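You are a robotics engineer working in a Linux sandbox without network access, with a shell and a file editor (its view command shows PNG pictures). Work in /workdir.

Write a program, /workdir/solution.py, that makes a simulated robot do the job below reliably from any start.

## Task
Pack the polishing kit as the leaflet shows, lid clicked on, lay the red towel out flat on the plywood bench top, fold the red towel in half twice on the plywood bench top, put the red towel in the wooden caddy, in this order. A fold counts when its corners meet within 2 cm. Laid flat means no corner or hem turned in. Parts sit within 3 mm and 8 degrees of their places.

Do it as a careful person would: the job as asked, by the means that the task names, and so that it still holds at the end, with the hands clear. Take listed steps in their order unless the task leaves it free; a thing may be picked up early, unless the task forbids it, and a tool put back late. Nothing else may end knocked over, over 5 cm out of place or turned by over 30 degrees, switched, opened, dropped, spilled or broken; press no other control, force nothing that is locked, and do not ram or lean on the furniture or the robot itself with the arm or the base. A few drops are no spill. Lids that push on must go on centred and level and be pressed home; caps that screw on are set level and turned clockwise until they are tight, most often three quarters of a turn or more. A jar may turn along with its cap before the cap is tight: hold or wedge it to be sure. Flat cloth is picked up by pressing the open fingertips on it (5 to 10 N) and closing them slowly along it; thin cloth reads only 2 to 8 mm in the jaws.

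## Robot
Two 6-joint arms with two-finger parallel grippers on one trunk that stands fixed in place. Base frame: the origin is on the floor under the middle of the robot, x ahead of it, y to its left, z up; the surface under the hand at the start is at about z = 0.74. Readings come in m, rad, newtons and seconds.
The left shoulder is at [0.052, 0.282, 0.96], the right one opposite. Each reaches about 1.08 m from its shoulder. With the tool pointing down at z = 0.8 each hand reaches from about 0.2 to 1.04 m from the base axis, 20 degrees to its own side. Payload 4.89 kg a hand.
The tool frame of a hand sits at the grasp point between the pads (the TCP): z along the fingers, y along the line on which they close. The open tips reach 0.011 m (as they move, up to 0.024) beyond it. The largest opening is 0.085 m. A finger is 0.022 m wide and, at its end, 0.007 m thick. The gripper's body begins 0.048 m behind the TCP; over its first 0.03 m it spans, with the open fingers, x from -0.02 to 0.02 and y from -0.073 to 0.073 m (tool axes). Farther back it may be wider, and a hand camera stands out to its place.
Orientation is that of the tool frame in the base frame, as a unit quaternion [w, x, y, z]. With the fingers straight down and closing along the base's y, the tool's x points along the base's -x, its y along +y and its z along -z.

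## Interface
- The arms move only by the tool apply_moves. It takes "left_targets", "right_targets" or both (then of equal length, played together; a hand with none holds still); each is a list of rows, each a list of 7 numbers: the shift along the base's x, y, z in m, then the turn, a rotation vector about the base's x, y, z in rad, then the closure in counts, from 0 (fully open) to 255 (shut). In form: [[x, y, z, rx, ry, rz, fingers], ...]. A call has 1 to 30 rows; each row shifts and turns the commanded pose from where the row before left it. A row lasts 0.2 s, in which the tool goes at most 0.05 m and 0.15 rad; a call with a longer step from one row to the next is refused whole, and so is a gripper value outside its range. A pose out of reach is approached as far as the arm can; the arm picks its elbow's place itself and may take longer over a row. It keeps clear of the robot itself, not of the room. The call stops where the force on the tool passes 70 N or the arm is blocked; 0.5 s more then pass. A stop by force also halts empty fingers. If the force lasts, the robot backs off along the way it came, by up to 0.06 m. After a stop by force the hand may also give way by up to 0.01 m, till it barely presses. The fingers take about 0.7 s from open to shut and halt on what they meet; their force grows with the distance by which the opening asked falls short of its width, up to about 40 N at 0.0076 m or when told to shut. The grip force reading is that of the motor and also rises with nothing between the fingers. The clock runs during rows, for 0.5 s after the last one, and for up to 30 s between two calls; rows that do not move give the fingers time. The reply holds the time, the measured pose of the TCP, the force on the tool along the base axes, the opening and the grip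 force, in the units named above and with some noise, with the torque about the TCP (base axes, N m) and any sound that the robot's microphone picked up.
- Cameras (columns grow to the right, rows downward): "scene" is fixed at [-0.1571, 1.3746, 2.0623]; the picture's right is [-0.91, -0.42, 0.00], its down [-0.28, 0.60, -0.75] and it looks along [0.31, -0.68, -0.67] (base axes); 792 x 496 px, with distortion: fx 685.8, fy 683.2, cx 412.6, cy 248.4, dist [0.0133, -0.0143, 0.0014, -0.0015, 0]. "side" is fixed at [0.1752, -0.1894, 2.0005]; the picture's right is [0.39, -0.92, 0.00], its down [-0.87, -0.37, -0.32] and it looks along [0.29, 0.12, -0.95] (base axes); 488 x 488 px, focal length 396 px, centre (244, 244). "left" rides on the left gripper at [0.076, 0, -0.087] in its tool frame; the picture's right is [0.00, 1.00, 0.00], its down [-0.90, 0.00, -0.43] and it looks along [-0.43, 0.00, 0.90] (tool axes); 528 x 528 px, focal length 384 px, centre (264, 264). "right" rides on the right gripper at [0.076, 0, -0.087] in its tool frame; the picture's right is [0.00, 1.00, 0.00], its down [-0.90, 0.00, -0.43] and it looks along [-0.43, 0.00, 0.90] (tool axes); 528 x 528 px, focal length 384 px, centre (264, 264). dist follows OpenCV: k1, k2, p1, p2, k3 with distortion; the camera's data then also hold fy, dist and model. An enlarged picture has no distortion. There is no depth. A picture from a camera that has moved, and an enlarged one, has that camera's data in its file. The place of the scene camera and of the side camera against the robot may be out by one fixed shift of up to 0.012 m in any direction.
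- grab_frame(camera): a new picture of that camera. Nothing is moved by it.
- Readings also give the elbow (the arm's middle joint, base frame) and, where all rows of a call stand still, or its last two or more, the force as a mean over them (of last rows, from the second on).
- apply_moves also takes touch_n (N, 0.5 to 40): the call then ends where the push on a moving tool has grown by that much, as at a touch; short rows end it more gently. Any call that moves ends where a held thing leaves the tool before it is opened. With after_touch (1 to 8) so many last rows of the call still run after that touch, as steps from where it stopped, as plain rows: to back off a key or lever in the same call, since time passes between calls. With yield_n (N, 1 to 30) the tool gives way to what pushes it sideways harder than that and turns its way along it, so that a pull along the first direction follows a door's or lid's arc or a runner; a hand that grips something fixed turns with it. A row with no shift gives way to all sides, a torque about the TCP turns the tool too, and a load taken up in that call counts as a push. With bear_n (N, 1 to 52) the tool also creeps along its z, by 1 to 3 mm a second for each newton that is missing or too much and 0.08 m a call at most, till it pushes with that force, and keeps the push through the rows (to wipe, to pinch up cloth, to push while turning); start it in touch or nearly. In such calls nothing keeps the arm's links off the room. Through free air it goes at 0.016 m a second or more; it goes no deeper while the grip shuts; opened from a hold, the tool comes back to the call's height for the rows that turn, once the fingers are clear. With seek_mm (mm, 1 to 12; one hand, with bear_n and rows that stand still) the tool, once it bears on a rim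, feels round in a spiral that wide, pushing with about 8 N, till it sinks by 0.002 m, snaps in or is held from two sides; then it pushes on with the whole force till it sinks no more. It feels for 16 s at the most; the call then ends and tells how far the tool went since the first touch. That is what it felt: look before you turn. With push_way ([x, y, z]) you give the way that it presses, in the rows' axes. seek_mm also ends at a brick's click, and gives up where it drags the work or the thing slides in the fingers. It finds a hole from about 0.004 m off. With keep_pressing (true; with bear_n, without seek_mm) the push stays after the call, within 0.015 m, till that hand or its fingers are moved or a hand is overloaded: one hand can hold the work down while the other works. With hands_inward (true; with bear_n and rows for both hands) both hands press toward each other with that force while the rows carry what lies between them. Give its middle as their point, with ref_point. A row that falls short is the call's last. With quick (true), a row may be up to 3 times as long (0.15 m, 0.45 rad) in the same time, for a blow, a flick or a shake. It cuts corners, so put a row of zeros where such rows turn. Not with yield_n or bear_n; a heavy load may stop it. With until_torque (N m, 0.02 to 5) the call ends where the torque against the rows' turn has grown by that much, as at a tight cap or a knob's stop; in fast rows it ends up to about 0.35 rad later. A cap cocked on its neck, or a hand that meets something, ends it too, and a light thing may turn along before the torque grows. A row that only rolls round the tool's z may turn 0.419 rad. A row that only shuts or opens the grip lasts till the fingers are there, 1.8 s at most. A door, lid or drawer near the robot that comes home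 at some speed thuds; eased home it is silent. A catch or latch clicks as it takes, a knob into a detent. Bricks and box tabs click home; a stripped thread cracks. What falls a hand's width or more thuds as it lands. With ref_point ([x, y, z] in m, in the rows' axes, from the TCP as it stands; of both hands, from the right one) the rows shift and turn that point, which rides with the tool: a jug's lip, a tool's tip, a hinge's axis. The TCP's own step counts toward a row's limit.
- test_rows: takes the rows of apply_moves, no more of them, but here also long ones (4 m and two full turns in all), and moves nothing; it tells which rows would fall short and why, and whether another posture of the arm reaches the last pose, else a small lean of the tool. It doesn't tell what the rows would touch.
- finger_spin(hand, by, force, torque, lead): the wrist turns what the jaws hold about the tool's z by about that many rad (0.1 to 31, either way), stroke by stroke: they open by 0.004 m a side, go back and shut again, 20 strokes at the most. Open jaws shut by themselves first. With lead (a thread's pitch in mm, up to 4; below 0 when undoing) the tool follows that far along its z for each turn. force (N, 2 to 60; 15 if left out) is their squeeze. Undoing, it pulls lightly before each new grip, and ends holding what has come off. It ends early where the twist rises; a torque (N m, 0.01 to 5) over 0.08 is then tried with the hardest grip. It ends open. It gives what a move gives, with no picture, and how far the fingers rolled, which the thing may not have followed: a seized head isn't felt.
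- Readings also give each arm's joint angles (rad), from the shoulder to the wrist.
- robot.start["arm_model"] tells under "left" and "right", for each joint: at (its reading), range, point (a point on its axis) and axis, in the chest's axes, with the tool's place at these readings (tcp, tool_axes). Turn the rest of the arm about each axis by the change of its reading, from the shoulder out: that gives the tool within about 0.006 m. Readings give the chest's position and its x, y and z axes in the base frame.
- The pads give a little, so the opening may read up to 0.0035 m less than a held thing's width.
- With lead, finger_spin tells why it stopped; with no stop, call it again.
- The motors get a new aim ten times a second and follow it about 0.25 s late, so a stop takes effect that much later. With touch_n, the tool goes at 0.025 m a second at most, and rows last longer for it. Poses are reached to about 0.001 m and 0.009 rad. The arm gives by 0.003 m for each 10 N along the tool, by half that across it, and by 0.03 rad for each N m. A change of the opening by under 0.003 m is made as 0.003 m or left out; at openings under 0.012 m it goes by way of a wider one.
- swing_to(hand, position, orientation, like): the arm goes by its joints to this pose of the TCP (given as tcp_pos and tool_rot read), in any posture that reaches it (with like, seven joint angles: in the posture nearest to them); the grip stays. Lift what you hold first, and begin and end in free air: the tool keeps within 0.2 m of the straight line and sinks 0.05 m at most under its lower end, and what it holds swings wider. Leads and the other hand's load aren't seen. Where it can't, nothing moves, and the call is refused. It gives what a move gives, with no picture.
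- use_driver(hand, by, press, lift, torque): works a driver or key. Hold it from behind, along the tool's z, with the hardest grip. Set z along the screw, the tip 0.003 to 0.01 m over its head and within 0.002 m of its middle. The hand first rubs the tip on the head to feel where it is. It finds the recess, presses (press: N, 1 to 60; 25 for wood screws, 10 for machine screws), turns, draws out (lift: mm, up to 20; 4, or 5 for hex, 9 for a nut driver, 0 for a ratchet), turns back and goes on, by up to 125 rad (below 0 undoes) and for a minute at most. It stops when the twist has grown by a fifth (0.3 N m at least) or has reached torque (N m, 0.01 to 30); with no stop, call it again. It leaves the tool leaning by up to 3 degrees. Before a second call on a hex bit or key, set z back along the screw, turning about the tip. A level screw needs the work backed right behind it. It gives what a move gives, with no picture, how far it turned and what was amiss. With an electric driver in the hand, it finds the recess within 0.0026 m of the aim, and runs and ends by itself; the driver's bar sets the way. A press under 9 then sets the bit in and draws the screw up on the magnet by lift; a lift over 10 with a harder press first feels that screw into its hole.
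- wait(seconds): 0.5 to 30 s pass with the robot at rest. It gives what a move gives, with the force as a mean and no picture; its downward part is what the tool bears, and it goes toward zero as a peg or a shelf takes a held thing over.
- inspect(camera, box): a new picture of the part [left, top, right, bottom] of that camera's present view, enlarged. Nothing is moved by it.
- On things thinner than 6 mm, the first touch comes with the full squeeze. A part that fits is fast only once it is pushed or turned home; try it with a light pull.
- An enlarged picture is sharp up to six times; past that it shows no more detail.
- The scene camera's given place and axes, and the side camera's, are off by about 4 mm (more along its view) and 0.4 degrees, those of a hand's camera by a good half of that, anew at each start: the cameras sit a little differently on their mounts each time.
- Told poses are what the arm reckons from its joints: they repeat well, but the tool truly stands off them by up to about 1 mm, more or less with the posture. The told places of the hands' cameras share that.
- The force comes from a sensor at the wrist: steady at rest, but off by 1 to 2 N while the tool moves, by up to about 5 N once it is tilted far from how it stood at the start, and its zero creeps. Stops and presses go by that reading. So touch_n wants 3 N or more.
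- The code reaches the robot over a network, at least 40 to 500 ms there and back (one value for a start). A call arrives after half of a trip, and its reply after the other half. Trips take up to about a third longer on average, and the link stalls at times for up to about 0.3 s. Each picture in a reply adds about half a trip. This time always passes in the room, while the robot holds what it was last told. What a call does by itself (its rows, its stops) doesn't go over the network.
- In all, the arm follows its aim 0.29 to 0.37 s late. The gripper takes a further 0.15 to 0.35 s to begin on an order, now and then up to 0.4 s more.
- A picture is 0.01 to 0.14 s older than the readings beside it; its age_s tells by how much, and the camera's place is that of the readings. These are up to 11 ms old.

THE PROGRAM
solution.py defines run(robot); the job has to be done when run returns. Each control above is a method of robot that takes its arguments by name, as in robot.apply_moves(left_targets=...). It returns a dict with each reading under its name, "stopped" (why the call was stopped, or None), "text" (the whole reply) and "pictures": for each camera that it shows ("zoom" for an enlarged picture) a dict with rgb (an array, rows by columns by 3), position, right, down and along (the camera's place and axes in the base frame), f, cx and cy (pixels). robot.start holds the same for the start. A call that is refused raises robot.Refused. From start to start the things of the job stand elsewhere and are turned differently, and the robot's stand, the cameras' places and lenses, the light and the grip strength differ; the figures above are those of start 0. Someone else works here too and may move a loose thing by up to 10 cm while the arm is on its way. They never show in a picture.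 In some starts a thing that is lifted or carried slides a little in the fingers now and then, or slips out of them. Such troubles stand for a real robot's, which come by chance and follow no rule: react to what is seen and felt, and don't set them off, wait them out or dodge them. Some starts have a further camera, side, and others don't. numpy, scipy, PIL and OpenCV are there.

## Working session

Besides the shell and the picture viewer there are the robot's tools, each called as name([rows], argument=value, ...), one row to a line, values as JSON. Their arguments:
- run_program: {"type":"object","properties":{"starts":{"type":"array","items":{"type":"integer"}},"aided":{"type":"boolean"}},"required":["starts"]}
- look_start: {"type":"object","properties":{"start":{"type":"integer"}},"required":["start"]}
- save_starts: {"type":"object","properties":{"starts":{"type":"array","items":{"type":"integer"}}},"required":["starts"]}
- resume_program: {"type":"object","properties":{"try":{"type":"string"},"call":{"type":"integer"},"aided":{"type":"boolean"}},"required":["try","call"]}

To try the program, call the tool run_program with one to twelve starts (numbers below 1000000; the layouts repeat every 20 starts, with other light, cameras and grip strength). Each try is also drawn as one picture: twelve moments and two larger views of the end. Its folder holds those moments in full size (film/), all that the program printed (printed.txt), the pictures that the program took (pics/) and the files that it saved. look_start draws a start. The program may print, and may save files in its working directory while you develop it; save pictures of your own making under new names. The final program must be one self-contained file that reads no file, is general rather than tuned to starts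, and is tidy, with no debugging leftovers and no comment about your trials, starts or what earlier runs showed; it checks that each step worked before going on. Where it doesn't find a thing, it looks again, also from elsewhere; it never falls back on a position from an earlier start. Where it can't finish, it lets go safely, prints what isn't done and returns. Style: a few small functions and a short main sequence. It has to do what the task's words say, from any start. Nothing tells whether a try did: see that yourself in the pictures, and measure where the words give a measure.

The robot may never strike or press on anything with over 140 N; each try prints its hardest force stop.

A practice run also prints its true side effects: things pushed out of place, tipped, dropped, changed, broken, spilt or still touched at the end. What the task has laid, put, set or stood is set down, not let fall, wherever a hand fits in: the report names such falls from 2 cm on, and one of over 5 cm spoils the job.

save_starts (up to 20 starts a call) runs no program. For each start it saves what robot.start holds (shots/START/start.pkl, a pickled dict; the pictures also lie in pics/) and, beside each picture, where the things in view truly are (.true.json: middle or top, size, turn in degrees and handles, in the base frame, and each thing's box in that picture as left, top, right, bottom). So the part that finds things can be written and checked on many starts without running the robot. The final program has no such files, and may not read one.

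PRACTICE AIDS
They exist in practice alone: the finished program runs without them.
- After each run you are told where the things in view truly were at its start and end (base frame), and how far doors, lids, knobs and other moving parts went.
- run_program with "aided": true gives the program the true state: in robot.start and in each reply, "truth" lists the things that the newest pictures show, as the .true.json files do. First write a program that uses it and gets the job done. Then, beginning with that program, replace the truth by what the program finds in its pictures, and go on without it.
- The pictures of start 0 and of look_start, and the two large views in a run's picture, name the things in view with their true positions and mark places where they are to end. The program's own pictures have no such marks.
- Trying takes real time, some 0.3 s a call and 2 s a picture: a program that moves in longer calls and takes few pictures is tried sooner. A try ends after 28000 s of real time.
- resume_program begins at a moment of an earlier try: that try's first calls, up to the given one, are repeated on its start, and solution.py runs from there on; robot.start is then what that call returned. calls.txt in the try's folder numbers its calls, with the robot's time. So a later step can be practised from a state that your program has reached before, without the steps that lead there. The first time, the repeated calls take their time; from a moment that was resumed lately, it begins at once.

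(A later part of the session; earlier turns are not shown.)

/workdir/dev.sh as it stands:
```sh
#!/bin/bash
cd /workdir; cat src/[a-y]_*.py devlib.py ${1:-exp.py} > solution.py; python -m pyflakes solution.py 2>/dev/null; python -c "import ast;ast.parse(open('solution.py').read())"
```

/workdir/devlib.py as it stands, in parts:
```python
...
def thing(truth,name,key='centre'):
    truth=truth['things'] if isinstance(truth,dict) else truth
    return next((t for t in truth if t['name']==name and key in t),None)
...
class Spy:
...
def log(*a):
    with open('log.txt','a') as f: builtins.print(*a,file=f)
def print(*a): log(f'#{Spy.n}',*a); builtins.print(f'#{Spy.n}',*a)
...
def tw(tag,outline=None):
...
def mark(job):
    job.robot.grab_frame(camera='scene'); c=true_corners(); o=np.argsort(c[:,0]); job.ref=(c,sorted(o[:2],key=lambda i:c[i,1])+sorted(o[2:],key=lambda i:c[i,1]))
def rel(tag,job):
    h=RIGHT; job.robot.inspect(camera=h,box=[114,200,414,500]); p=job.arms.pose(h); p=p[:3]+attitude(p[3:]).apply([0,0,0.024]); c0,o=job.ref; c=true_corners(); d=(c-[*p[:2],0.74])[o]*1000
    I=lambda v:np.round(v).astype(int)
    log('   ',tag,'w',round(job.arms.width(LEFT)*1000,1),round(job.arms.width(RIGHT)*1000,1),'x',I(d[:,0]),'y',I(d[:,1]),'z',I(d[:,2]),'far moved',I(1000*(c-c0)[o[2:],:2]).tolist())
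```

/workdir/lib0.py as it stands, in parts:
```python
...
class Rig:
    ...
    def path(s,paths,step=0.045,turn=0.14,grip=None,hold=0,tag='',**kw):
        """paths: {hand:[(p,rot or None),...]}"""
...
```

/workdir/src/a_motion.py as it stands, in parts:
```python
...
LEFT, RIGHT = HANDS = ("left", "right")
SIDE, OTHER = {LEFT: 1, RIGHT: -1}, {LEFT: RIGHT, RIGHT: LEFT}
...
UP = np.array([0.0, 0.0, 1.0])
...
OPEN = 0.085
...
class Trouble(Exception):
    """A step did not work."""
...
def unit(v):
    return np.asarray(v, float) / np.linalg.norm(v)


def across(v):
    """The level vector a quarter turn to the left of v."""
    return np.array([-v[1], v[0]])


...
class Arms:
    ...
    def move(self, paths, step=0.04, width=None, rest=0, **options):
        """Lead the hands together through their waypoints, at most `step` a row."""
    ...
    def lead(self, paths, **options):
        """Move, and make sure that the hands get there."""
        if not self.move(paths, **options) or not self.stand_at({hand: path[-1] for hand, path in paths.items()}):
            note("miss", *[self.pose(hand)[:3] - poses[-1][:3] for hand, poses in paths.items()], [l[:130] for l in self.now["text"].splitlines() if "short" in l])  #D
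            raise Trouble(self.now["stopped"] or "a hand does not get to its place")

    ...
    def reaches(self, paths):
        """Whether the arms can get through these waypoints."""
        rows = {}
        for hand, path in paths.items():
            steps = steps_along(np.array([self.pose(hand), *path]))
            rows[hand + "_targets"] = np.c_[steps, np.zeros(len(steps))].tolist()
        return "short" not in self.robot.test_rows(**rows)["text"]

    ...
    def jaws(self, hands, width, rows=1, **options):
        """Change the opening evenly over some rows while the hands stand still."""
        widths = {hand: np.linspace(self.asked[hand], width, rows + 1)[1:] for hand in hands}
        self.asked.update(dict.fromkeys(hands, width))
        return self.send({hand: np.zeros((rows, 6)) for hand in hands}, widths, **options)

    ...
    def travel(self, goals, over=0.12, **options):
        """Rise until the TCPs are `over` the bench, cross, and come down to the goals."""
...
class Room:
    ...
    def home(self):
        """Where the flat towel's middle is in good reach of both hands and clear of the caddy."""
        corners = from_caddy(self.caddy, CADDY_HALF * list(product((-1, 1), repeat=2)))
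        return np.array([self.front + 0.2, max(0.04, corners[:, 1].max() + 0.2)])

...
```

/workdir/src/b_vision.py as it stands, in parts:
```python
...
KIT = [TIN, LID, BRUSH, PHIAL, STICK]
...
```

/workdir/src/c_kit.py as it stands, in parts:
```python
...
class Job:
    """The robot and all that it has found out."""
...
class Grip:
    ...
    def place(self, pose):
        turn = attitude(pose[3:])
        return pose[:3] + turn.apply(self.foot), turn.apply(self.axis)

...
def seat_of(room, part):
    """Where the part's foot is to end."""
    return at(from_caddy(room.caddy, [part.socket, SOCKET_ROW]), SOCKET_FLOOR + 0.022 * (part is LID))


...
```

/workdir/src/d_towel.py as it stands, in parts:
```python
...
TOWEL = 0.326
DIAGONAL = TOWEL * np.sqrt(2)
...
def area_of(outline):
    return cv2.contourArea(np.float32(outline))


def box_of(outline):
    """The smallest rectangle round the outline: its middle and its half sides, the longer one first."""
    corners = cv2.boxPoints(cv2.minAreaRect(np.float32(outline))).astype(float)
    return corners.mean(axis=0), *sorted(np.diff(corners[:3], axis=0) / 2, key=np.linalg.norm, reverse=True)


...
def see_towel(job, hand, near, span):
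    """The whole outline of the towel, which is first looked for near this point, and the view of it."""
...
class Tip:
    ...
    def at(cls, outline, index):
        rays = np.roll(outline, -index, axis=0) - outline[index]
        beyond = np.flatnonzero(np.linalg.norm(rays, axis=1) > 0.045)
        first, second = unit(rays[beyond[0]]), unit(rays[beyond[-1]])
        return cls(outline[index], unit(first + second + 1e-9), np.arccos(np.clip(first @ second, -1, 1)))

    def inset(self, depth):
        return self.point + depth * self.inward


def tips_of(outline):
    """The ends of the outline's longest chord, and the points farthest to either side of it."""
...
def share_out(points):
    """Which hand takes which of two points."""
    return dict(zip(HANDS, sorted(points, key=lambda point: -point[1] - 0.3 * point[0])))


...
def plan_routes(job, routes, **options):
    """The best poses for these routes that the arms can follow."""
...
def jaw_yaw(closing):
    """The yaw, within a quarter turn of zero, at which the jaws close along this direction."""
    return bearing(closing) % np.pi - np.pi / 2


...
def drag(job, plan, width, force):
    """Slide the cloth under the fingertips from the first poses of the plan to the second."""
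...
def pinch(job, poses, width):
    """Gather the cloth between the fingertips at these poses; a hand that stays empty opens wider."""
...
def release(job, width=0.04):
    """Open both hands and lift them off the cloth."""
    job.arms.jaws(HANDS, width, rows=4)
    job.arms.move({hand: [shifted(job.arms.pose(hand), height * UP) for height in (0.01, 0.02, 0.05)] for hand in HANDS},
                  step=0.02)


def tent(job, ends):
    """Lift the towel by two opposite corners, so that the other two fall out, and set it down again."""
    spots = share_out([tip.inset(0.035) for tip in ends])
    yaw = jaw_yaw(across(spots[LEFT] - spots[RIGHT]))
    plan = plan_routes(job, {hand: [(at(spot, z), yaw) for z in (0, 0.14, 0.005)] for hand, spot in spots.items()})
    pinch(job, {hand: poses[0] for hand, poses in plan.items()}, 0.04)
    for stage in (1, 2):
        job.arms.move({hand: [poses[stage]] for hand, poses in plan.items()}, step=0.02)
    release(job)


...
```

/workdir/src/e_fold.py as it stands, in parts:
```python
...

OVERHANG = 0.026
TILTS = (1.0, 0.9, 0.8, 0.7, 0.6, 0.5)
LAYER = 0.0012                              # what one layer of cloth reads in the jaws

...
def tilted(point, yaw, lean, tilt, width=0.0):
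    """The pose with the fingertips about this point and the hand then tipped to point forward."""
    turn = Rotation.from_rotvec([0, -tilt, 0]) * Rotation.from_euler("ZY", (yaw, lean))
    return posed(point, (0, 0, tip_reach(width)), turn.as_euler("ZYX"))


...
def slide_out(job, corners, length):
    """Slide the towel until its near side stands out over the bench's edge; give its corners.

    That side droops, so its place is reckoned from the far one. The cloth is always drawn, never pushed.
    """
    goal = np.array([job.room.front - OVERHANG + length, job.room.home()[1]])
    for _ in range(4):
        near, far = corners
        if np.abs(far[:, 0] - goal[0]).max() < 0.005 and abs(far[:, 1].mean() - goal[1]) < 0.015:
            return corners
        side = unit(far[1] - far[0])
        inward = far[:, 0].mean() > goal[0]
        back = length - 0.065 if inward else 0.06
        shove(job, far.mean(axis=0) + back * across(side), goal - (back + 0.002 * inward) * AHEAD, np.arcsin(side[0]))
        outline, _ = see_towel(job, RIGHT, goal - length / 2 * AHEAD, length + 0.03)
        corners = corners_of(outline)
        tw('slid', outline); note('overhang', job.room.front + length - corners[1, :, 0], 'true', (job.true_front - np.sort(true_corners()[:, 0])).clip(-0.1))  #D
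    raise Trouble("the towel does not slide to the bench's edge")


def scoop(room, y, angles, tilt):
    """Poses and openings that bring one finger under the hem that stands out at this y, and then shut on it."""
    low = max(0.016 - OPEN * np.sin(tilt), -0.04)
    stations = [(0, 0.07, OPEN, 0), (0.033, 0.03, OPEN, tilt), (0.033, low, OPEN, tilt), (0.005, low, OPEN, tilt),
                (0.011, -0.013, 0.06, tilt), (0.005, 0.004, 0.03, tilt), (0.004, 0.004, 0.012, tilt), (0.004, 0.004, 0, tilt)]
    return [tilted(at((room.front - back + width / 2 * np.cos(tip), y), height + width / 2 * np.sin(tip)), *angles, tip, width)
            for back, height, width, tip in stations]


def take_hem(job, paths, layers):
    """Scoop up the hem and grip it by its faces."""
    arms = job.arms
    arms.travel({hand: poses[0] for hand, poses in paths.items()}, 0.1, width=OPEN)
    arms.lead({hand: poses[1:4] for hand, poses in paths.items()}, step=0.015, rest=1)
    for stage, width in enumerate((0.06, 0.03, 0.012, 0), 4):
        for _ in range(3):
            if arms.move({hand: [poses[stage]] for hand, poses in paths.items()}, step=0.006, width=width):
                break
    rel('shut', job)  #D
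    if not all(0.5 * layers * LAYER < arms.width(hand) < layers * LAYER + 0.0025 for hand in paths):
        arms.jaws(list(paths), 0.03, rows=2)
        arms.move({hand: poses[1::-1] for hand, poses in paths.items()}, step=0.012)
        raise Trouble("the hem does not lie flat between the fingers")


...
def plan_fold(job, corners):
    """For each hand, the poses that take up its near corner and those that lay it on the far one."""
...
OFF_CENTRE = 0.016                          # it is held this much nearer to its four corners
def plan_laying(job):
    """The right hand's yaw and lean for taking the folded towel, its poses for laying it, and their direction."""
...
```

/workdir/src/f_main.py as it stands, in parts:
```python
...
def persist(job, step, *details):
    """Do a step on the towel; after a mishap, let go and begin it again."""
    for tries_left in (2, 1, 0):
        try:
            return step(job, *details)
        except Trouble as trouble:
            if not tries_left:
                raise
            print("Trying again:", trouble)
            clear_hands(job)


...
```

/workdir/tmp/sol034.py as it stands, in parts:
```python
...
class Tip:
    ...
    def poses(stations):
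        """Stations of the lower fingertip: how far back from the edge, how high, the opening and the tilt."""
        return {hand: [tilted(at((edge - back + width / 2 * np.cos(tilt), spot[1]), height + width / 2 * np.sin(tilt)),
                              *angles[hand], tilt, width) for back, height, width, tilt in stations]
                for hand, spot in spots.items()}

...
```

View /workdir/tmp/sheet.png

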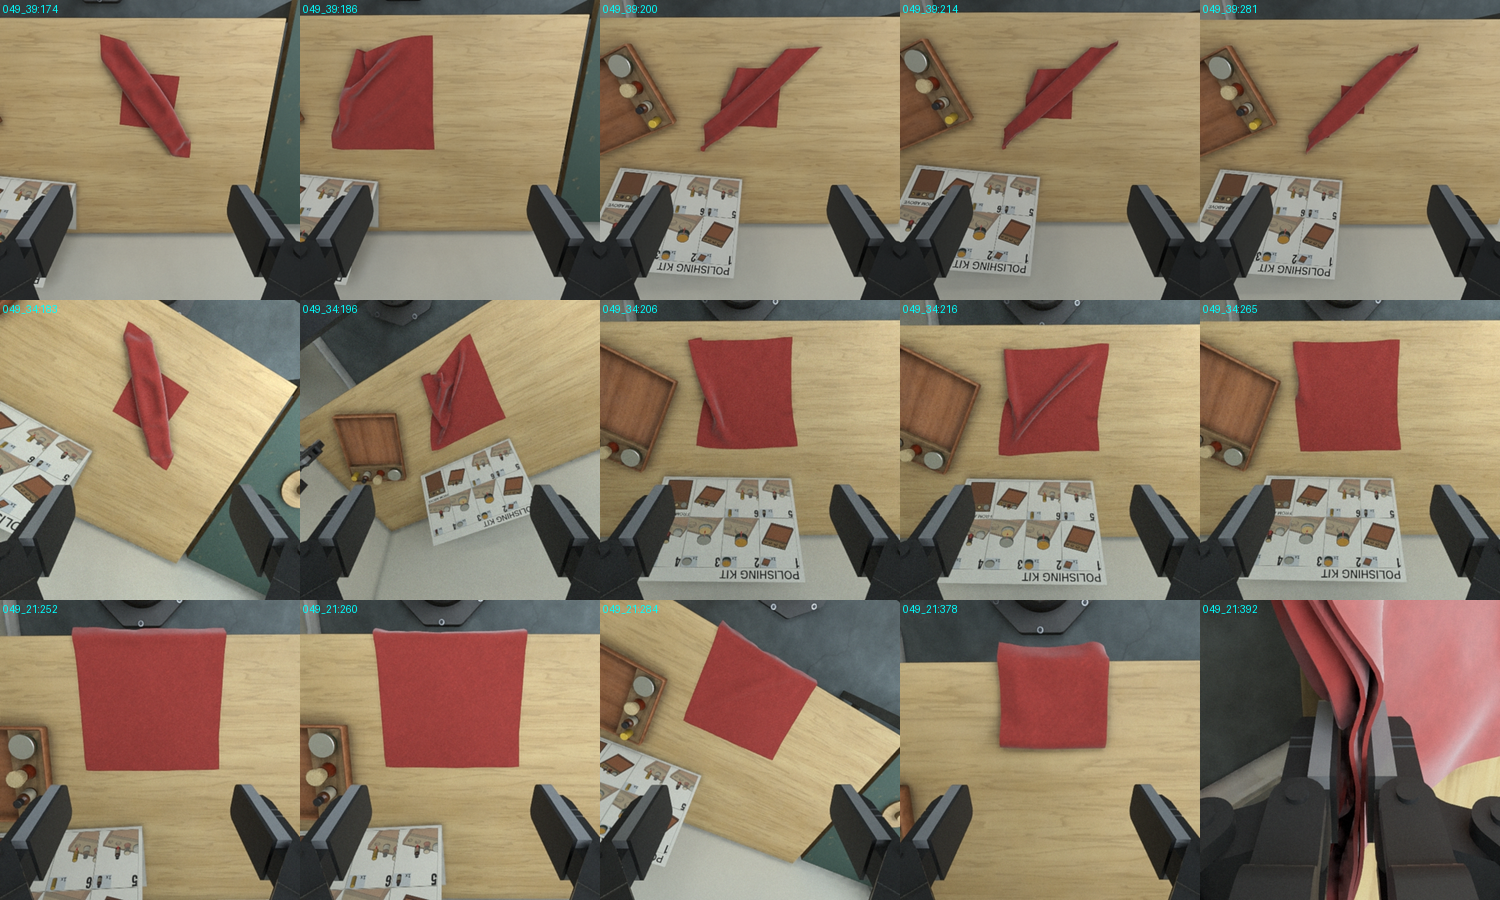

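```bash
cd /workdir; python - <<'E'
import glob,re
rows=[]
for r in sorted(glob.glob('runs/04[5679]_*')):
    import os
    f=r+'/log.txt' if os.path.exists(r+'/log.txt') else r+'/printed.txt'
    L=open(f).read().split('\n'); ov=None
    for i,l in enumerate(L):
        if 'overhang' in l: ov=re.findall(r'-?[\d.]+',l.split('overhang')[1]); 
        if ' fold ' in l and re.search(r'fold -?0',l): m=re.search(r'fold \S+ (\S+) (.*)',l); t=m.group(1)[:3]; kind='F2' if '-0.' in m.group(2) else 'F1'
        if ' stow ' in l: kind='ST'; t=next((re.search(r'hang (\S+)',x).group(1) for x in L[i:i+4] if re.search(r'hang \d',x)),'?')
        if 'shut w' in l:
            w=re.search(r'w (\S+) (\S+)',l).groups(); far=l.split('far moved')[1]
            z=re.search(r'z \[(.*?)\]',l).group(1)
            rows.append((kind,t,r[5:].replace('start',''),' '.join(ov[:2]),'true',' '.join(x for x in ov[2:] if '-100' not in x and '-0.3' not in x),'w',*w,'z',' '.join(z.split()),far))
for x in sorted(rows): print(*x)
E
```

```text
F1 0.7 046_0 22.3 22.8 true 20. 19. w 1.6 2.0 z 20 22 1 1  [[-2, 0], [-2, 1]]
F1 0.7 046_1 20.6 22.4 true 18. 17. w 1.8 2.1 z 18 14 1 3  [[-5, -3], [0, -1]]
F1 0.7 046_10 22.5 21.4 true 16. 15. w 2.0 1.7 z 15 18 1 5  [[0, 0], [-2, 1]]
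F1 0.7 049_21 26.3 27.9 true 17. 16. w 2.4 9.7 z 22 11 1 1  [[-5, 3], [-14, 5]]
F1 0.7 049_21 27.4 27.8 true 18. 7. w 2.9 2.0 z 25 4 1 1  [[-2, 3], [-7, 2]]
F1 0.7 049_22 24.5 27.9 true 19. 17. w 1.7 1.7 z 20 24 1 6  [[-1, -1], [-1, -1]]
F1 0.7 049_31 22.2 24.8 true 19. 17. w 2.1 1.6 z 14 24 1 1  [[0, 0], [-2, 2]]
F1 0.7 049_34 27.6 24.6 true 18. 17. w 2.0 2.0 z 22 16 1 1  [[-2, -1], [-2, 1]]
F1 0.7 049_37 26.1 24.1 true 17. 17. w 1.9 1.9 z 22 22 1 1  [[-6, -4], [-1, -2]]
F1 0.9 046_7 21.9 23. true 19. 18. w 2.0 2.0 z 15 17 1 1  [[0, -1], [0, 0]]
F1 0.9 047_15 23.6 22.8 true 21. 19. w 1.7 1.9 z 17 18 1 1  [[0, 0], [-2, 1]]
F1 0.9 047_3 24.1 21.9 true 20. 18. w 2.0 2.0 z 14 14 1 1  [[-1, -1], [0, -1]]
F1 0.9 047_4 22.4 25.9 true 19. 19. w 1.8 1.8 z 18 20 1 2  [[-1, 0], [0, 0]]
F1 0.9 049_27 25.5 27.8 true 20. 16. w 1.6 1.6 z 14 19 1 1  [[0, 0], [-1, 0]]
F1 0.9 049_28 22.8 21.4 true 19. 17. w 1.9 1.9 z 13 14 1 2  [[-1, 0], [-3, 1]]
F1 0.9 049_53 23.4 22. true 21. 21. w 1.9 1.9 z 16 17 1 1  [[0, -1], [-1, 0]]
F1 1.0 045_29 23.1 19.4 true 0.02 0.02 w 2.0 2.0 z 12 13 1 1  [[-1, -1], [0, -1]]
F1 1.0 045_5 18.3 22.6 true 0.02 0.02 w 2.0 1.6 z 10 13 1 1  [[0, 0], [0, 1]]
F1 1.0 045_6 20.8 21.1 true 0.02 0.02 w 1.9 1.9 z 13 13 1 1  [[0, -1], [-1, 1]]
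F1 1.0 045_9 19.9 21.2 true 0.02 0.02 w 2.1 1.6 z 12 15 1 1  [[0, 0], [0, 0]]
F1 1.0 047_18 29.5 25.4 true 19. 16. w 1.5 1.5 z 18 16 1 1  [[0, 0], [-1, 1]]
F1 1.0 049_25 28. 24.4 true 16. 15. w 1.5 1.5 z 19 17 1 1  [[0, 0], [0, 0]]
F1 1.0 049_26 22.4 26. true 18. 17. w 1.6 2.0 z 13 17 1 1  [[0, 0], [0, 0]]
F1 1.0 049_49 22. 22.7 true 20. 19. w 1.5 1.5 z 13 16 1 1  [[0, 0], [0, 0]]
F2 0.6 046_0 20.2 20. true 23. 19. w 2.8 2.4 z 22 21 1 3  [[-4, 0], [-4, -1]]
F2 0.6 046_10 23.7 22.9 true 23. 17. w 3.3 2.6 z 25 23 2 1  [[-5, -4], [-4, -3]]
F2 0.6 049_34 24.8 23. true 22. 20. w 2.8 3.6 z 22 21 6 1  [[-3, -4], [-3, -3]]
F2 0.7 046_1 21.6 19.5 true 16. 14. w 7.3 3.5 z 21 14 3 1  [[-10, 0], [-9, -1]]
F2 0.7 049_21 23.1 23.2 true 21. 19. w 3.5 2.9 z 17 21 1 3  [[-6, 3], [-6, 4]]
F2 0.7 049_22 21.8 21.8 true 18. 15. w 2.3 3.5 z 21 20 1 3  [[-5, -1], [-5, 0]]
F2 0.7 049_31 25.6 24.4 true 22. 18. w 2.8 2.8 z 21 23 2 1  [[-1, -3], [-1, -2]]
F2 0.7 049_37 28.1 25.2 true 19. 17. w 2.4 4.1 z 20 20 1 3  [[-7, -2], [-7, -3]]
F2 0.9 045_29 19.5 20.9 true 0.02 0.02 w 2.4 2.4 z 14 15 3 1  [[-3, -3], [-3, -2]]
F2 0.9 045_6 18.3 18. true 0.02 0.01 w 2.5 2.8 z 13 11 2 1  [[-2, 1], [-2, 2]]
F2 0.9 045_9 19.3 19.7 true 0.02 0.02 w 2.3 3.6 z 15 16 2 1  [[-2, 0], [-2, 0]]
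F2 1.0 045_5 21.8 20.7 true 0.02 0.02 w 2.8 2.8 z 13 13 3 1  [[-1, -1], [0, -1]]
F2 1.0 046_7 19.4 18.4 true 20. 16. w 2.4 3.2 z 11 10 1 4  [[0, 0], [0, 0]]
F2 1.0 047_15 24.9 24.1 true 19. 17. w 2.9 3.1 z 18 15 1 3  [[-1, 0], [-1, 0]]
F2 1.0 047_18 26.3 23.8 true 21. 19. w 2.7 3.2 z 16 16 1 3  [[-2, 2], [-2, 2]]
F2 1.0 047_3 26.2 22.3 true 21. 18. w 2.8 2.5 z 15 15 2 1  [[-1, -1], [-1, -1]]
F2 1.0 047_4 25.7 21.6 true 19. 17. w 2.8 2.4 z 15 15 1 2  [[0, 0], [-1, 0]]
F2 1.0 049_25 25.7 23.5 true 22. 18. w 2.8 3.6 z 19 18 1 3  [[-3, 0], [-2, -1]]
F2 1.0 049_25 25.7 23.5 true 22. 18. w 2.8 8.0 z 16 15 1 3  [[-2, 1], [-2, 0]]
F2 1.0 049_26 26.1 23.6 true 20. 18. w 2.4 3.2 z 15 14 1 5  [[-1, -2], [-1, -1]]
F2 1.0 049_27 27. 22. true 22. 18. w 2.3 2.3 z 15 14 2 1  [[-1, 0], [-1, 0]]
F2 1.0 049_28 25.5 23.4 true 21. 20. w 2.8 2.5 z 15 15 1 3  [[-1, -1], [-2, 0]]
F2 1.0 049_49 26. 22.5 true 19. 18. w 2.5 2.5 z 15 15 1 2  [[0, 0], [0, 0]]
F2 1.0 049_53 23.9 23.9 true 21. 19. w 2.9 2.4 z 16 15 1 2  [[-2, 1], [-2, 2]]
ST 0.8 049_22 26.6 25. true 27. 25. 23. 22. w 85.3 4.1 z 16 16 8 6  [[-6, 2], [-5, 2]]
ST 0.8 049_31 27.7 27.5 true 26. 24. 23. 20. w 84.9 3.9 z 20 17 7 12  [[-2, 2], [-3, 3]]
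ST 0.8 049_34 26.7 28.1 true 27. 26. 25. 22. w 84.8 3.9 z 16 14 7 15  [[-5, 2], [-5, 1]]
ST 0.9 049_37 26.8 26.7 true 28. 27. 21. 20. w 85.3 4.1 z 19 21 6 3  [[-5, 2], [-5, 3]]
ST 1.0 045_29 21.7 24.3 true 23. 22. 19. 19. w 84.8 4.0 z 3 6 18 16  [[1, 1], [1, 0]]
ST 1.0 045_5 22. 23.9 true 24. 22. 21. 21. w 85.2 4.4 z 4 6 9 7  [[-1, 0], [-1, 0]]
ST 1.0 045_6 22.6 23. true 23. 22. 20. 17. w 85.3 4.0 z 2 3 13 6  [[2, 0], [1, 0]]
ST 1.0 045_9 21.8 23. true 26. 24. 23. 22. w 85.3 3.9 z 13 10 1 4  [[-6, 2], [-8, 1]]
ST 1.0 047_15 28. 27.7 true 30. 26. 22. 18. w 85.2 4.1 z 11 16 3 1  [[-3, 2], [-3, 1]]
ST 1.0 047_18 30.5 29. true 32. 30. 22. 19. w 85.2 4.1 z 17 20 5 3  [[-4, 2], [-4, 2]]
ST 1.0 047_3 28.4 27.6 true 30. 28. 25. 22. w 84.8 4.5 z 15 13 3 6  [[-3, 1], [-3, 1]]
ST 1.0 047_4 30.2 28.7 true 31. 29. 22. 20. w 84.7 3.8 z 15 22 4 2  [[-5, 3], [-5, 3]]
ST 1.0 049_25 26.7 27.7 true 29. 29. 20. 18. w 85.3 4.1 z 9 14 5 2  [[-4, 2], [-3, 1]]
ST 1.0 049_26 27.5 27.8 true 26. 23. 22. 18. w 85.2 4.4 z 10 18 1 -2  [[-8, 2], [-11, 2]]
ST 1.0 049_27 27. 27.2 true 24. 24. 23. 21. w 85.3 3.9 z 12 9 1 3  [[-6, 2], [-8, 2]]
ST 1.0 049_28 27.7 26.7 true 25. 24. 23. 21. w 85.3 4.0 z 10 13 3 1  [[-5, 2], [-4, 2]]
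ST 1.0 049_49 28.9 26.8 true 26. 23. 21. 19. w 85.3 4.7 z 13 16 3 0  [[-10, 4], [-10, 3]]
ST 1.0 049_53 26.2 26.9 true 28. 26. 22. 20. w 85.2 4.0 z 11 16 4 3  [[-2, 1], [-2, 3]]
ST ? 046_7 23.6 20.9 true 12. 7. 2. -3. w 85.2 0.0 z -77 -80 -81 -82  [[0, 0], [0, 0]]
ST ? 049_21 25.2 26.1 true 25. 16. 15. 14. w 85.1 12.1 z 20 9 5 -10  [[-18, 5], [-15, 7]]
ST ? 049_21 26.6 26.2 true 25. 15. 14. 12. w 85.1 7.3 z 19 11 9 -17  [[-24, 15], [-10, 12]]
ST ? 049_21 28.7 28.7 true 27. 18. 17. 17. w 85.1 7.3 z 24 16 14 -17  [[-22, 14], [-10, 14]]
```

```bash
cd /workdir; python - <<'E'
p='src/d_towel.py'; s=open(p).read()
old=s[s.index("def tent("):]
new='''def homeward(room, spots, length):
    """Where two opposite corners go, this far apart, for the towel to lie square at its folding place."""
    chord = spots[LEFT] - spots[RIGHT]
    reach = length / 2 * unit(np.copysign(1, chord))
    return {hand: room.home() + SIDE[hand] * reach for hand in HANDS}


def tent(job, ends):
    """Lift the towel by two opposite corners, so that the other two fall out, and set it down again."""
    spots = share_out([tip.inset(0.035) for tip in ends])
    goals = homeward(job.room, spots, np.linalg.norm(spots[LEFT] - spots[RIGHT]))
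    first, last = [jaw_yaw(across(places[LEFT] - places[RIGHT])) for places in (spots, goals)]
    last += np.pi * round((first - last) / np.pi)
    plan = plan_routes(job, {hand: [(at(spots[hand]), first), (at(spots[hand], 0.01), first)]
                             + [(at(goals[hand], height), last) for height in (0.01, 0.14, 0.005)] for hand in HANDS})
    pinch(job, {hand: poses[0] for hand, poses in plan.items()}, 0.04)
    for stage in (slice(1, 3), slice(3, 4), slice(4, 5)):
        job.arms.move({hand: poses[stage] for hand, poses in plan.items()}, step=0.015)
    release(job)


def smooth(job, tips, force):
    """Draw two opposite corners apart under the fingertips."""
    spots = share_out([tip.inset(0.03) for tip in tips])
    goals = homeward(job.room, spots, DIAGONAL - 0.06)
    routes = {hand: [(at(spots[hand]), 0), (at(goals[hand]), 0)] for hand in HANDS}
    drag(job, plan_routes(job, routes, turns=np.arange(-1.6, 1.7, 0.4)), 0.0, force)


def spread(job):
    """Open the towel out and smooth it until it lies as a full square."""
    middle, lifted = (job.room.front + 0.21, 0.2), False
    for done in range(10):
        outline, _ = see_towel(job, LEFT, middle, DIAGONAL)
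        (ends, sides), middle = tips_of(outline), box_of(outline)[0]
        sharp = max(tip.angle for tip in sides) < 1.85
        stretched = np.linalg.norm(ends[1].point - ends[0].point) > DIAGONAL - 0.025
        tw('spread', outline)  #D
        if sharp and area_of(outline) > 0.945 * TOWEL ** 2:
            return
        unfolded, lifted = sharp or lifted, stretched and not (sharp or lifted)
        if lifted:
            tent(job, ends)
        else:
            smooth(job, sides if unfolded else ends, 4 if done < 4 else 8)
    raise Trouble("the towel does not lie flat")
'''
s=s.replace(old,new); open(p,'w').write(s)
p='src/e_fold.py'; s=open(p).read()
s=s.replace("OVERHANG = 0.026","OVERHANG = 0.022")
s=s.replace("goal = np.array([job.room.front - OVERHANG + length, job.room.home()[1]])","goal = np.array([job.room.front - OVERHANG + 0.003 * job.room.setbacks + length, job.room.home()[1]])")
s=s.replace("if np.abs(far[:, 0] - goal[0]).max() < 0.005 and","if np.abs(far[:, 0] - goal[0]).max() < 0.004 and")
open(p,'w').write(s)
p='src/f_main.py'; s=open(p).read()
s=s.replace('''    for tries_left in (2, 1, 0):
        try:
            return step(job, *details)
        except Trouble as trouble:
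            if not tries_left:
                raise
''','''    for job.room.setbacks in range(3):
        try:
            return step(job, *details)
        except Trouble as trouble:
            if job.room.setbacks == 2:
                raise
''')
open(p,'w').write(s)
E
cat >> devlib.py <<'E'
def resumed(robot):
    robot=Spy(robot); robot.start=robot.wait(seconds=0.5)
    tr=robot.grab_frame(camera='scene')['truth']; T=lambda n,k='centre':thing(tr,n,k)
    job=Job(robot); job.packed=list(KIT); job.scene=Spy.last['pictures']['scene']
    room=job.room; b=T('plywood bench top','top'); job.true_front=room.front=b['top'][0]-0.35; room.wall=b['top'][1]-0.595; room.leaflet=room.front+0.46
    c=T('wooden caddy'); room.caddy=np.array([*c['centre'][:2],np.radians(c['yaw'])])
    room.places={p:(seat_of(room,p),UP) for p in KIT}
    return job
def showlog(): builtins.print(open('log.txt').read())
E
cat > exp2.py <<'E'
def run(robot):
    job=resumed(robot)
    try: spread(job)
    except Trouble as t: print(t)
    showlog()
E
./dev.sh exp2.py; for s in 34 39; do sed -n '124,134p' runs/049_start$s/calls.txt | tr '\n' ';'; echo; done
```

```text
124 260.4 s apply_moves;125 262.8 s apply_moves;126 264.3 s apply_moves;127 266.0 s apply_moves;128 270.0 s apply_moves;129 271.3 s apply_moves;130 273.2 s apply_moves;131 274.3 s apply_moves;132 277.8 s apply_moves;133 281.6 s apply_moves;134 281.6 s grab_frame;
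124 233.8 s apply_moves;125 237.7 s apply_moves;126 239.1 s apply_moves;127 241.2 s apply_moves;128 242.3 s apply_moves;129 245.3 s apply_moves;130 249.1 s apply_moves;131 249.2 s grab_frame;132 249.6 s test_rows;133 254.6 s apply_moves;134 255.9 s apply_moves;
```

resume_program(try="049_start39", call=128, aided=true)

```text
start 39: the program ran to its end; ended at 330 s after 36 calls; force stops 0; side effects: none; picture: runs/050_start39/film.png
truly, at the start (base frame, m): wooden caddy middle [0.667, -0.377, 0.755], turned 23.0 degrees; wax tin middle [0.714, 0.014, 0.755], turned -94.0 degrees; round waxing brush middle [0.522, -0.031, 0.776], turned -92.0 degrees; phial of polish middle [0.481, -0.14, 0.776], turned 170.0 degrees; carnauba stick middle [0.776, -0.119, 0.765], turned -22.0 degrees; tin lid middle [0.812, -0.054, 0.745], turned 85.0 degrees; red towel middle [0.653, 0.262, 0.744], its own corners [[0.607, 0.244, 0.742], [0.471, 0.121, 0.741], [0.663, 0.303, 0.742], [0.843, 0.394, 0.741]], 68% lying open; plywood bench top top [0.79, 0.015, 0.74], turned -90.0 degrees; wooden caddy top [0.681, -0.411, 0.745], turned 23.0 degrees; leaflet middle [1.001, -0.21, 0.873], turned -96.0 degrees
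truly, at the end (base frame, m): wooden caddy middle [0.667, -0.377, 0.755], turned 23.0 degrees; wax tin middle [0.553, -0.303, 0.767], turned -94.0 degrees; round waxing brush middle [0.61, -0.279, 0.788], turned -80.0 degrees; phial of polish middle [0.661, -0.258, 0.788], turned -178.0 degrees; carnauba stick middle [0.706, -0.24, 0.777], turned -10.0 degrees; tin lid middle [0.553, -0.303, 0.779], turned 62.0 degrees; red towel middle [0.646, 0.043, 0.741], its own corners [[0.48, 0.207, 0.741], [0.481, -0.118, 0.742], [0.808, -0.121, 0.741], [0.808, 0.208, 0.741]], 98% lying open; plywood bench top top [0.79, 0.015, 0.74], turned -90.0 degrees; wooden caddy top [0.681, -0.411, 0.745], turned 23.0 degrees
#5 spread open 0.680 top 25 box 439x217 fill 0.730 area 0.656 GAP 81 [[-56, -59]]
#18 spread open 0.430 top 29 box 405x207 fill 0.500 area 0.396 diag 234 446
#27 spread open 0.980 top 11 box 326x325 fill 0.941 area 0.941 diag 465 455
#36 spread open 0.980 top 4 box 324x323 fill 0.960 area 0.951 diag 463 461
```

resume_program(try="049_start34", call=131, aided=true)

```text
start 34: the program ran to its end; ended at 377 s after 42 calls; force stops 0; side effects: none; picture: runs/051_start34/film.png
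truly, at the start (base frame, m): wooden caddy middle [0.575, -0.339, 0.755], turned -116.0 degrees; wax tin middle [0.695, -0.104, 0.755], turned 71.0 degrees; round waxing brush middle [0.612, 0.009, 0.776], turned -165.0 degrees; phial of polish middle [0.433, -0.056, 0.776], turned 111.0 degrees; carnauba stick middle [0.387, 0.111, 0.765], turned 179.0 degrees; tin lid middle [0.568, -0.09, 0.745], turned -49.0 degrees; red towel middle [0.577, 0.262, 0.744], its own corners [[0.532, 0.242, 0.742], [0.403, 0.112, 0.741], [0.586, 0.303, 0.742], [0.761, 0.402, 0.741]], 68% lying open; plywood bench top top [0.69, 0.015, 0.74], turned -90.0 degrees; wooden caddy top [0.542, -0.323, 0.745], turned -116.0 degrees; leaflet middle [0.893, -0.034, 0.873], turned -91.0 degrees
truly, at the end (base frame, m): wooden caddy middle [0.576, -0.337, 0.755], turned -117.0 degrees; wax tin middle [0.711, -0.32, 0.767], turned 70.0 degrees; round waxing brush middle [0.682, -0.376, 0.788], turned -110.0 degrees; phial of polish middle [0.657, -0.425, 0.788], turned -2.0 degrees; carnauba stick middle [0.635, -0.467, 0.777], turned -114.0 degrees; tin lid middle [0.711, -0.32, 0.779], turned -49.0 degrees; red towel middle [0.54, 0.038, 0.741], its own corners [[0.376, 0.202, 0.741], [0.375, -0.125, 0.743], [0.702, -0.127, 0.741], [0.703, 0.201, 0.744]], 99% lying open; plywood bench top top [0.69, 0.015, 0.74], turned -90.0 degrees; wooden caddy top [0.543, -0.32, 0.745], turned -117.0 degrees
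#5 spread open 0.680 top 25 box 440x216 fill 0.730 area 0.655 GAP 81 [[-54, -61]]
#24 spread open 0.410 top 31 box 400x196 fill 0.497 area 0.368 diag 231 443
#33 spread open 0.960 top 14 box 328x324 fill 0.928 area 0.928 diag 465 449
#42 spread open 0.990 top 6 box 327x324 fill 0.960 area 0.960 diag 463 462
```

```bash
cd /workdir; grep -n "" runs/049_start21/calls.txt | sed -n '222,229p;331,337p' | cut -d: -f2 | tr '\n' ';'
python - <<'E'
p='src/e_fold.py'; s=open(p).read()
old=s[s.index("def scoop("):s.index("    rel('shut', job)")]
new='''def scoop(room, y, angles, tilt):
    """Poses that bring one finger under the hem that stands out at this y, and then raise it between the jaws."""
    low = max(0.016 - OPEN * np.sin(tilt), -0.04)
    stations = [(0, 0.07, OPEN, 0), (0.033, 0.03, OPEN, tilt), (0.033, low, OPEN, tilt), (0.005, low, OPEN, tilt),
                *[(*station, tilt) for station in CLOSING]]
    return [tilted(at((room.front - back + width / 2 * np.cos(tip), y), height + width / 2 * np.sin(tip)), *angles, tip, width)
            for back, height, width, tip in stations]


def take_hem(job, paths, layers):
    """Scoop up the hem and grip it by its faces."""
    arms = job.arms
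    arms.travel({hand: poses[0] for hand, poses in paths.items()}, 0.1, width=OPEN)
    arms.lead({hand: poses[1:4] for hand, poses in paths.items()}, step=0.015, rest=1)
    for stage, (_, _, width) in enumerate(CLOSING, 4):
        for _ in range(3):
            if arms.move({hand: [poses[stage]] for hand, poses in paths.items()}, step=0.006, width=width):
                break
'''
s=s.replace(old,new)
s=s.replace("LAYER = 0.0012 ","""# the lower fingertip's distance from the bench's edge, its height, and the opening, as the jaws shut on a hem
CLOSING = [(0.015, -0.012, 0.06), (0.011, 0.004, 0.045), (0.005, 0.004, 0.03), (0.004, 0.004, 0.012), (0.004, 0.004, 0)]
LAYER = 0.0012 """)
open(p,'w').write(s)
E
cat > exp2.py <<'E'
def run(robot):
    job=resumed(robot); room=job.room; arms=job.arms; mark(job); c,o=job.ref; log((1000*(c-[room.front,0,.74])).round().tolist())
    try:
        if np.ptp(c[:,1])>0.2:
            corners=c[o][:,:2].reshape(2,2,2); taking,laying=plan_fold(job,corners); take_hem(job,taking,1)
        else:
            angles,laying,way=plan_laying(job); y=c[:,1].mean()+0.083-OFF_CENTRE
            tilt = next((tilt for tilt in TILTS if arms.reaches({RIGHT: scoop(room, y, angles, tilt)})), TILTS[-1]); log(tilt)
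            take_hem(job, {RIGHT: scoop(room, y, angles, tilt)}, 4)
    except Trouble as t: print(t)
    showlog()
E
./dev.sh exp2.py
```

```text
222 496.4 s test_rows;223 496.7 s test_rows;224 497.1 s test_rows;225 500.6 s apply_moves;226 501.0 s grab_frame;227 505.1 s apply_moves;228 509.0 s apply_moves;229 511.2 s apply_moves;331 738.7 s apply_moves;332 739.1 s grab_frame;333 740.1 s test_rows;334 740.5 s test_rows;335 740.9 s test_rows;336 741.3 s test_rows;337 745.2 s apply_moves;
```

resume_program(try="049_start21", call=225, aided=true)

```text
start 21: the program ran to its end; ended at 534 s after 20 calls; force stops 0; side effects: none; picture: runs/052_start21/film.png
truly, at the start (base frame, m): wooden caddy middle [0.749, -0.358, 0.755], turned -2.0 degrees; wax tin middle [0.777, -0.127, 0.755], turned -88.0 degrees; round waxing brush middle [0.739, -0.043, 0.776], turned 24.0 degrees; phial of polish middle [0.56, -0.261, 0.776], turned -47.0 degrees; carnauba stick middle [0.521, -0.15, 0.765], turned 50.0 degrees; tin lid middle [0.668, -0.132, 0.745], turned -139.0 degrees; red towel middle [0.634, 0.195, 0.744], its own corners [[0.594, 0.166, 0.742], [0.493, 0.013, 0.741], [0.634, 0.237, 0.742], [0.787, 0.369, 0.741]], 68% lying open; plywood bench top top [0.79, -0.035, 0.74], turned -90.0 degrees; wooden caddy top [0.748, -0.395, 0.745], turned -2.0 degrees
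truly, at the end (base frame, m): wooden caddy middle [0.748, -0.358, 0.755], turned -1.0 degrees; wax tin middle [0.674, -0.244, 0.767], turned -76.0 degrees; round waxing brush middle [0.736, -0.246, 0.788], turned 25.0 degrees; phial of polish middle [0.791, -0.247, 0.788], turned -47.0 degrees; carnauba stick middle [0.839, -0.248, 0.777], turned 51.0 degrees; tin lid middle [0.674, -0.244, 0.779], turned -140.0 degrees; red towel middle [0.569, 0.04, 0.739], its own corners [[0.432, 0.199, 0.706], [0.419, -0.123, 0.715], [0.731, -0.119, 0.741], [0.727, 0.21, 0.741]], 93% lying open; plywood bench top top [0.79, -0.035, 0.74], turned -90.0 degrees; wooden caddy top [0.747, -0.395, 0.745], turned -1.0 degrees
#20 the hem does not lie flat between the fingers
[[-16.0, 201.0, -23.0], [-17.0, -126.0, -22.0], [297.0, -119.0, 1.0], [296.0, 207.0, 1.0]]
#10 fold -0.300 0.700 (0, 0)
    shut w 2.4 7.9 x [-21  -8 296 292] y [ -3 305 -13 316] z [25 14  1  1] far moved [[-6, 0], [-9, 3]]
#20 the hem does not lie flat between the fingers
```

resume_program(try="049_start21", call=332, aided=true)

```text
start 21: the program ran to its end; ended at 767 s after 17 calls; force stops 0; side effects: none; picture: runs/053_start21/film.png
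truly, at the start (base frame, m): wooden caddy middle [0.749, -0.358, 0.755], turned -2.0 degrees; wax tin middle [0.777, -0.127, 0.755], turned -88.0 degrees; round waxing brush middle [0.739, -0.043, 0.776], turned 24.0 degrees; phial of polish middle [0.56, -0.261, 0.776], turned -47.0 degrees; carnauba stick middle [0.521, -0.15, 0.765], turned 50.0 degrees; tin lid middle [0.668, -0.132, 0.745], turned -139.0 degrees; red towel middle [0.634, 0.195, 0.744], its own corners [[0.594, 0.166, 0.742], [0.493, 0.013, 0.741], [0.634, 0.237, 0.742], [0.787, 0.369, 0.741]], 68% lying open; plywood bench top top [0.79, -0.035, 0.74], turned -90.0 degrees; wooden caddy top [0.748, -0.395, 0.745], turned -2.0 degrees
truly, at the end (base frame, m): wooden caddy middle [0.748, -0.358, 0.755], turned -1.0 degrees; wax tin middle [0.674, -0.244, 0.767], turned -76.0 degrees; round waxing brush middle [0.736, -0.246, 0.788], turned 25.0 degrees; phial of polish middle [0.791, -0.247, 0.788], turned -47.0 degrees; carnauba stick middle [0.839, -0.248, 0.777], turned 51.0 degrees; tin lid middle [0.674, -0.244, 0.779], turned -140.0 degrees; red towel middle [0.479, 0.043, 0.738], its own corners [[0.429, -0.028, 0.707], [0.432, -0.035, 0.703], [0.433, -0.033, 0.702], [0.414, -0.037, 0.716]], 22% lying open; plywood bench top top [0.79, -0.035, 0.74], turned -90.0 degrees; wooden caddy top [0.747, -0.395, 0.745], turned -1.0 degrees
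#17 the hem does not lie flat between the fingers
[[-18.0, -30.0, -16.0], [-17.0, -37.0, -21.0], [-17.0, -33.0, -23.0], [-27.0, -35.0, -3.0]]
#4 stow 0.015 [-1.    0.02] [-1.59 -0.    0.  ]
0.8
    shut w 85.1 7.9 x [-29 -31 -31 -17] y [-66 -52 -55 -55] z [ 12  -1  -5 -22] far moved [[-18, 15], [-4, 11]]
#17 the hem does not lie flat between the fingers
```

```bash
cd /workdir; python - <<'E'
p='src/e_fold.py'; s=open(p).read()
s=s.replace("CLOSING = [(0.015, -0.012, 0.06), (0.011, 0.004, 0.045), (0.005, 0.004, 0.03),","CLOSING = [(0.011, -0.013, 0.06), (0.005, 0.004, 0.03),")
s=s.replace("OVERHANG = 0.022","OVERHANG = 0.021                            # much more, and the hem hangs down")
s=s.replace("if np.abs(far[:, 0] - goal[0]).max() < 0.004 and abs(far[:, 1].mean() - goal[1]) < 0.015:","if (np.abs(far.mean(axis=0) - goal) < (0.003, 0.015)).all() and np.ptp(far[:, 0]) < 0.006:")
open(p,'w').write(s)
E
grep -B2 -A1 "Trying" runs/049_start{21,25,27,49,53}/log.txt | grep -E "#[0-9]{1,2} " | cut -c10-170; grep -h "between" runs/049*/log.txt | grep -v Trying | awk '{print $3,$4,$5,$6,$7,$8,$9}' | sort | awk '{k=$1 $2; sub(/[0-9.]+$/,"",k); a[k]=a[k] " | " $0} END{for(k in a) print a[k]}' | sed -E 's/(wax tin|tin lid|brush|phial|wax stick) //g' | cut -c1-700; grep -h -E "down|seek|top " runs/049*/log.txt | grep -E "^#[0-9]+ (down|seek|top)" | cut -c1-60 | tr '\n' ';'
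```

```text
start21/log.txt-#19 between wax tin 0.872 [-0.6 -0.1  0. ]
start21/log.txt-#46 between tin lid 0.000 [27.4 12.7 -0. ]
start21/log.txt:#46 Trying again: the tin lid is not between the fingers
start21/log.txt-#61 between tin lid 0.836 [-1.4 -0.1 -0. ]
start25/log.txt:#16 Trying again: the wax tin has moved
start25/log.txt-#32 between wax tin 0.875 [-1.4  0.8  0.3]
start25/log.txt-#62 ! apply_moves stopped in row 12 (right hand): the force on the tool changed by as much as was asked; the commanded pose now lies on the row's
start25/log.txt-#80 between brush 0.175 [ 2.4 -1.1 -0. ]
start25/log.txt:#80 Trying again: the brush is not between the fingers
start25/log.txt-#96 between brush 0.407 [ 1.  -0.2 -0. ]
start27/log.txt-#55 ! apply_moves stopped in row 3 (right hand): the held thing left the tool; the commanded pose is now the measured one []
start27/log.txt-#57 stand brush [ 0.87 -0.1   0.76] [-0.41  0.91  0.  ] 0.020 [ 0.85 -0.06  0.77 -1.15 -0.5   0.  ]
start27/log.txt:#59 Trying again: the brush has moved
start27/log.txt-#72 between brush 0.307 [-2.5 -0.2  0. ]
start27/log.txt-#76 inhand brush 0.455 [-20.9   4.7   0. ] true [-1.2  0.5 -0.7] [72.]
start27/log.txt:#76 Trying again: the brush has slid in the fingers
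start27/log.txt-#78 aside [-0.7  0.6 -0.5] [ 0.76 -0.01  0.79  0.   -0.    0.  ]
start49/log.txt-#70 between brush 0.285 [-2.6 -0.8  0.5]
start49/log.txt-#74 inhand brush 0.274 [-6.2 -1.8  1.2] true [ 0.1 -0.7 -0.6] [73.]
start49/log.txt:#74 Trying again: the brush has slid in the fingers
start49/log.txt-#76 aside [ 0.7  0.4 -0.2] [ 0.66 -0.19  0.79  0.   -0.2   0.  ]
start53/log.txt-#20 between wax tin 0.934 [-0.1 -0.3  0. ]
start53/log.txt-#23 ! apply_moves stopped in row 6 (right hand): the held thing left the tool; the commanded pose is now the measured one []
start53/log.txt:#23 Trying again: the wax tin slipped out
start53/log.txt-#37 between wax tin 0.922 [ 0.2 -0.2  0. ]
 | the hem does not lie flat between
 | 0.864 [ 0.6 -0.3 -0. | 0.869 [ 2.3 -0.3 -0. | 0.888 [ 2. 0. -0.] | 0.890 [ 1.1 -0.3 -0. | 0.915 [ 0.5 -0.1 -0. | 0.929 [ 0.7 0.1 -0. | 0.931 [ 0.7 0. -0. | 0.933 [0.2 0.2 0.1]  | 0.946 [-1.1 0.2 -0. ] | 0.950 [-0.6 0.3 -0. ] | 0.951 [-0.2 0.2 -0. ] | 0.951 [-0.3 0.5 -0. ]
 | 0.608 [ 0.3 -0. -0.1]  | 0.632 [ 1.5 -0.3 -0. ] | 0.643 [ 0.7 -0.1 -0. ] | 0.662 [ 0.2 0.2 -0. ] | 0.665 [ 0.2 0.1 -0. ] | 0.676 [ 0.4 -0.3 -0. ] | 0.676 [ 0.8 0.1 -0. ] | 0.680 [-1. 0.2 0. ]  | 0.684 [ 0.3 -0.3 -0. ] | 0.687 [-1.2 0.3 0. ]  | 0.703 [-0.2 0.2 0. ]  | 0.715 [-0.5 0.2 0. ] 
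 | 0.000 [27.4 12.7 -0. ] | 0.584 [-0.8 0.3 -0.2]  | 0.805 [ 1. -0.3 -0. | 0.814 [ 0.7 -0.1 -0. | 0.836 [-1.4 -0.1 -0. ] | 0.846 [ 0.2 -0.1 -0. | 0.857 [ 1.3 -0.2 -0.1] | 0.859 [ 0.2 -0.1 -0. | 0.880 [-0.1 -0.1 -0. ] | 0.884 [-0. -0.2 -0. ] | 0.889 [-0.7 -0.1 -0. ] | 0.913 [ 0.1 -0.2 -0. | 0.931 [ 0.3 -0.1 -0.
 | 0.175 [ 2.4 -1.1 -0. ] | 0.285 [-2.6 -0.8 0.5]   | 0.307 [-2.5 -0.2 0. ]  | 0.308 [ 1.1 -0.4 -0. ] | 0.309 [ 0.1 -0.2 -0. ] | 0.316 [ 0.2 -0.1 -0. ] | 0.335 [-2.1 -0.7 0. ]  | 0.339 [ 0.4 0. -0. ] | 0.357 [-0.3 -0.3 0. ]  | 0.358 [-0.1 -0.1 0. ]  | 0.371 [-0.1 -0.3 -0. ]  | 0.375 [ 1.1 -0. -0. ] | 0.393 [ 0.6 -0.2 -0. ] | 0.397 [-0.1 -0.3 0. ]  | 0.407 [ 1. -0.2 -0. ]
 | 0.871 [ 0.9 -0.2 -0.2] | 0.872 [-0.6 -0.1 0. ] | 0.875 [-1.4 0.8 0.3]  | 0.883 [ 1. -0.3 0. | 0.890 [ 0.7 -0.1 0. | 0.915 [0.1 0.1 0. ] | 0.920 [-0.5 0.1 0. ] | 0.922 [ 0.2 -0.2 0. | 0.926 [ 0.5 -0.2 0. | 0.931 [-0.7 0.3 0. ] | 0.933 [ 0.2 -0.1 0. | 0.934 [-0.1 -0.3 0. ] | 0.943 [0.4 0.2 0. ]
#38 down wax tin 0.012;#39 seek wax tin [ 0.9 -1.1  0.2];#104 down brush 0.011;#105 seek brush [-0.1 -1.6 -0. ];#130 down phial 0.011;#131 seek phial [-0.8 -1.6 -0.3];#154 down wax stick 0.013;#155 seek wax stick [ 0.9 -1.2  0.5];#123 down wax stick 0.011;#124 seek wax stick [ 1.  -0.3 -1. ];#98 down brush 0.003;
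```

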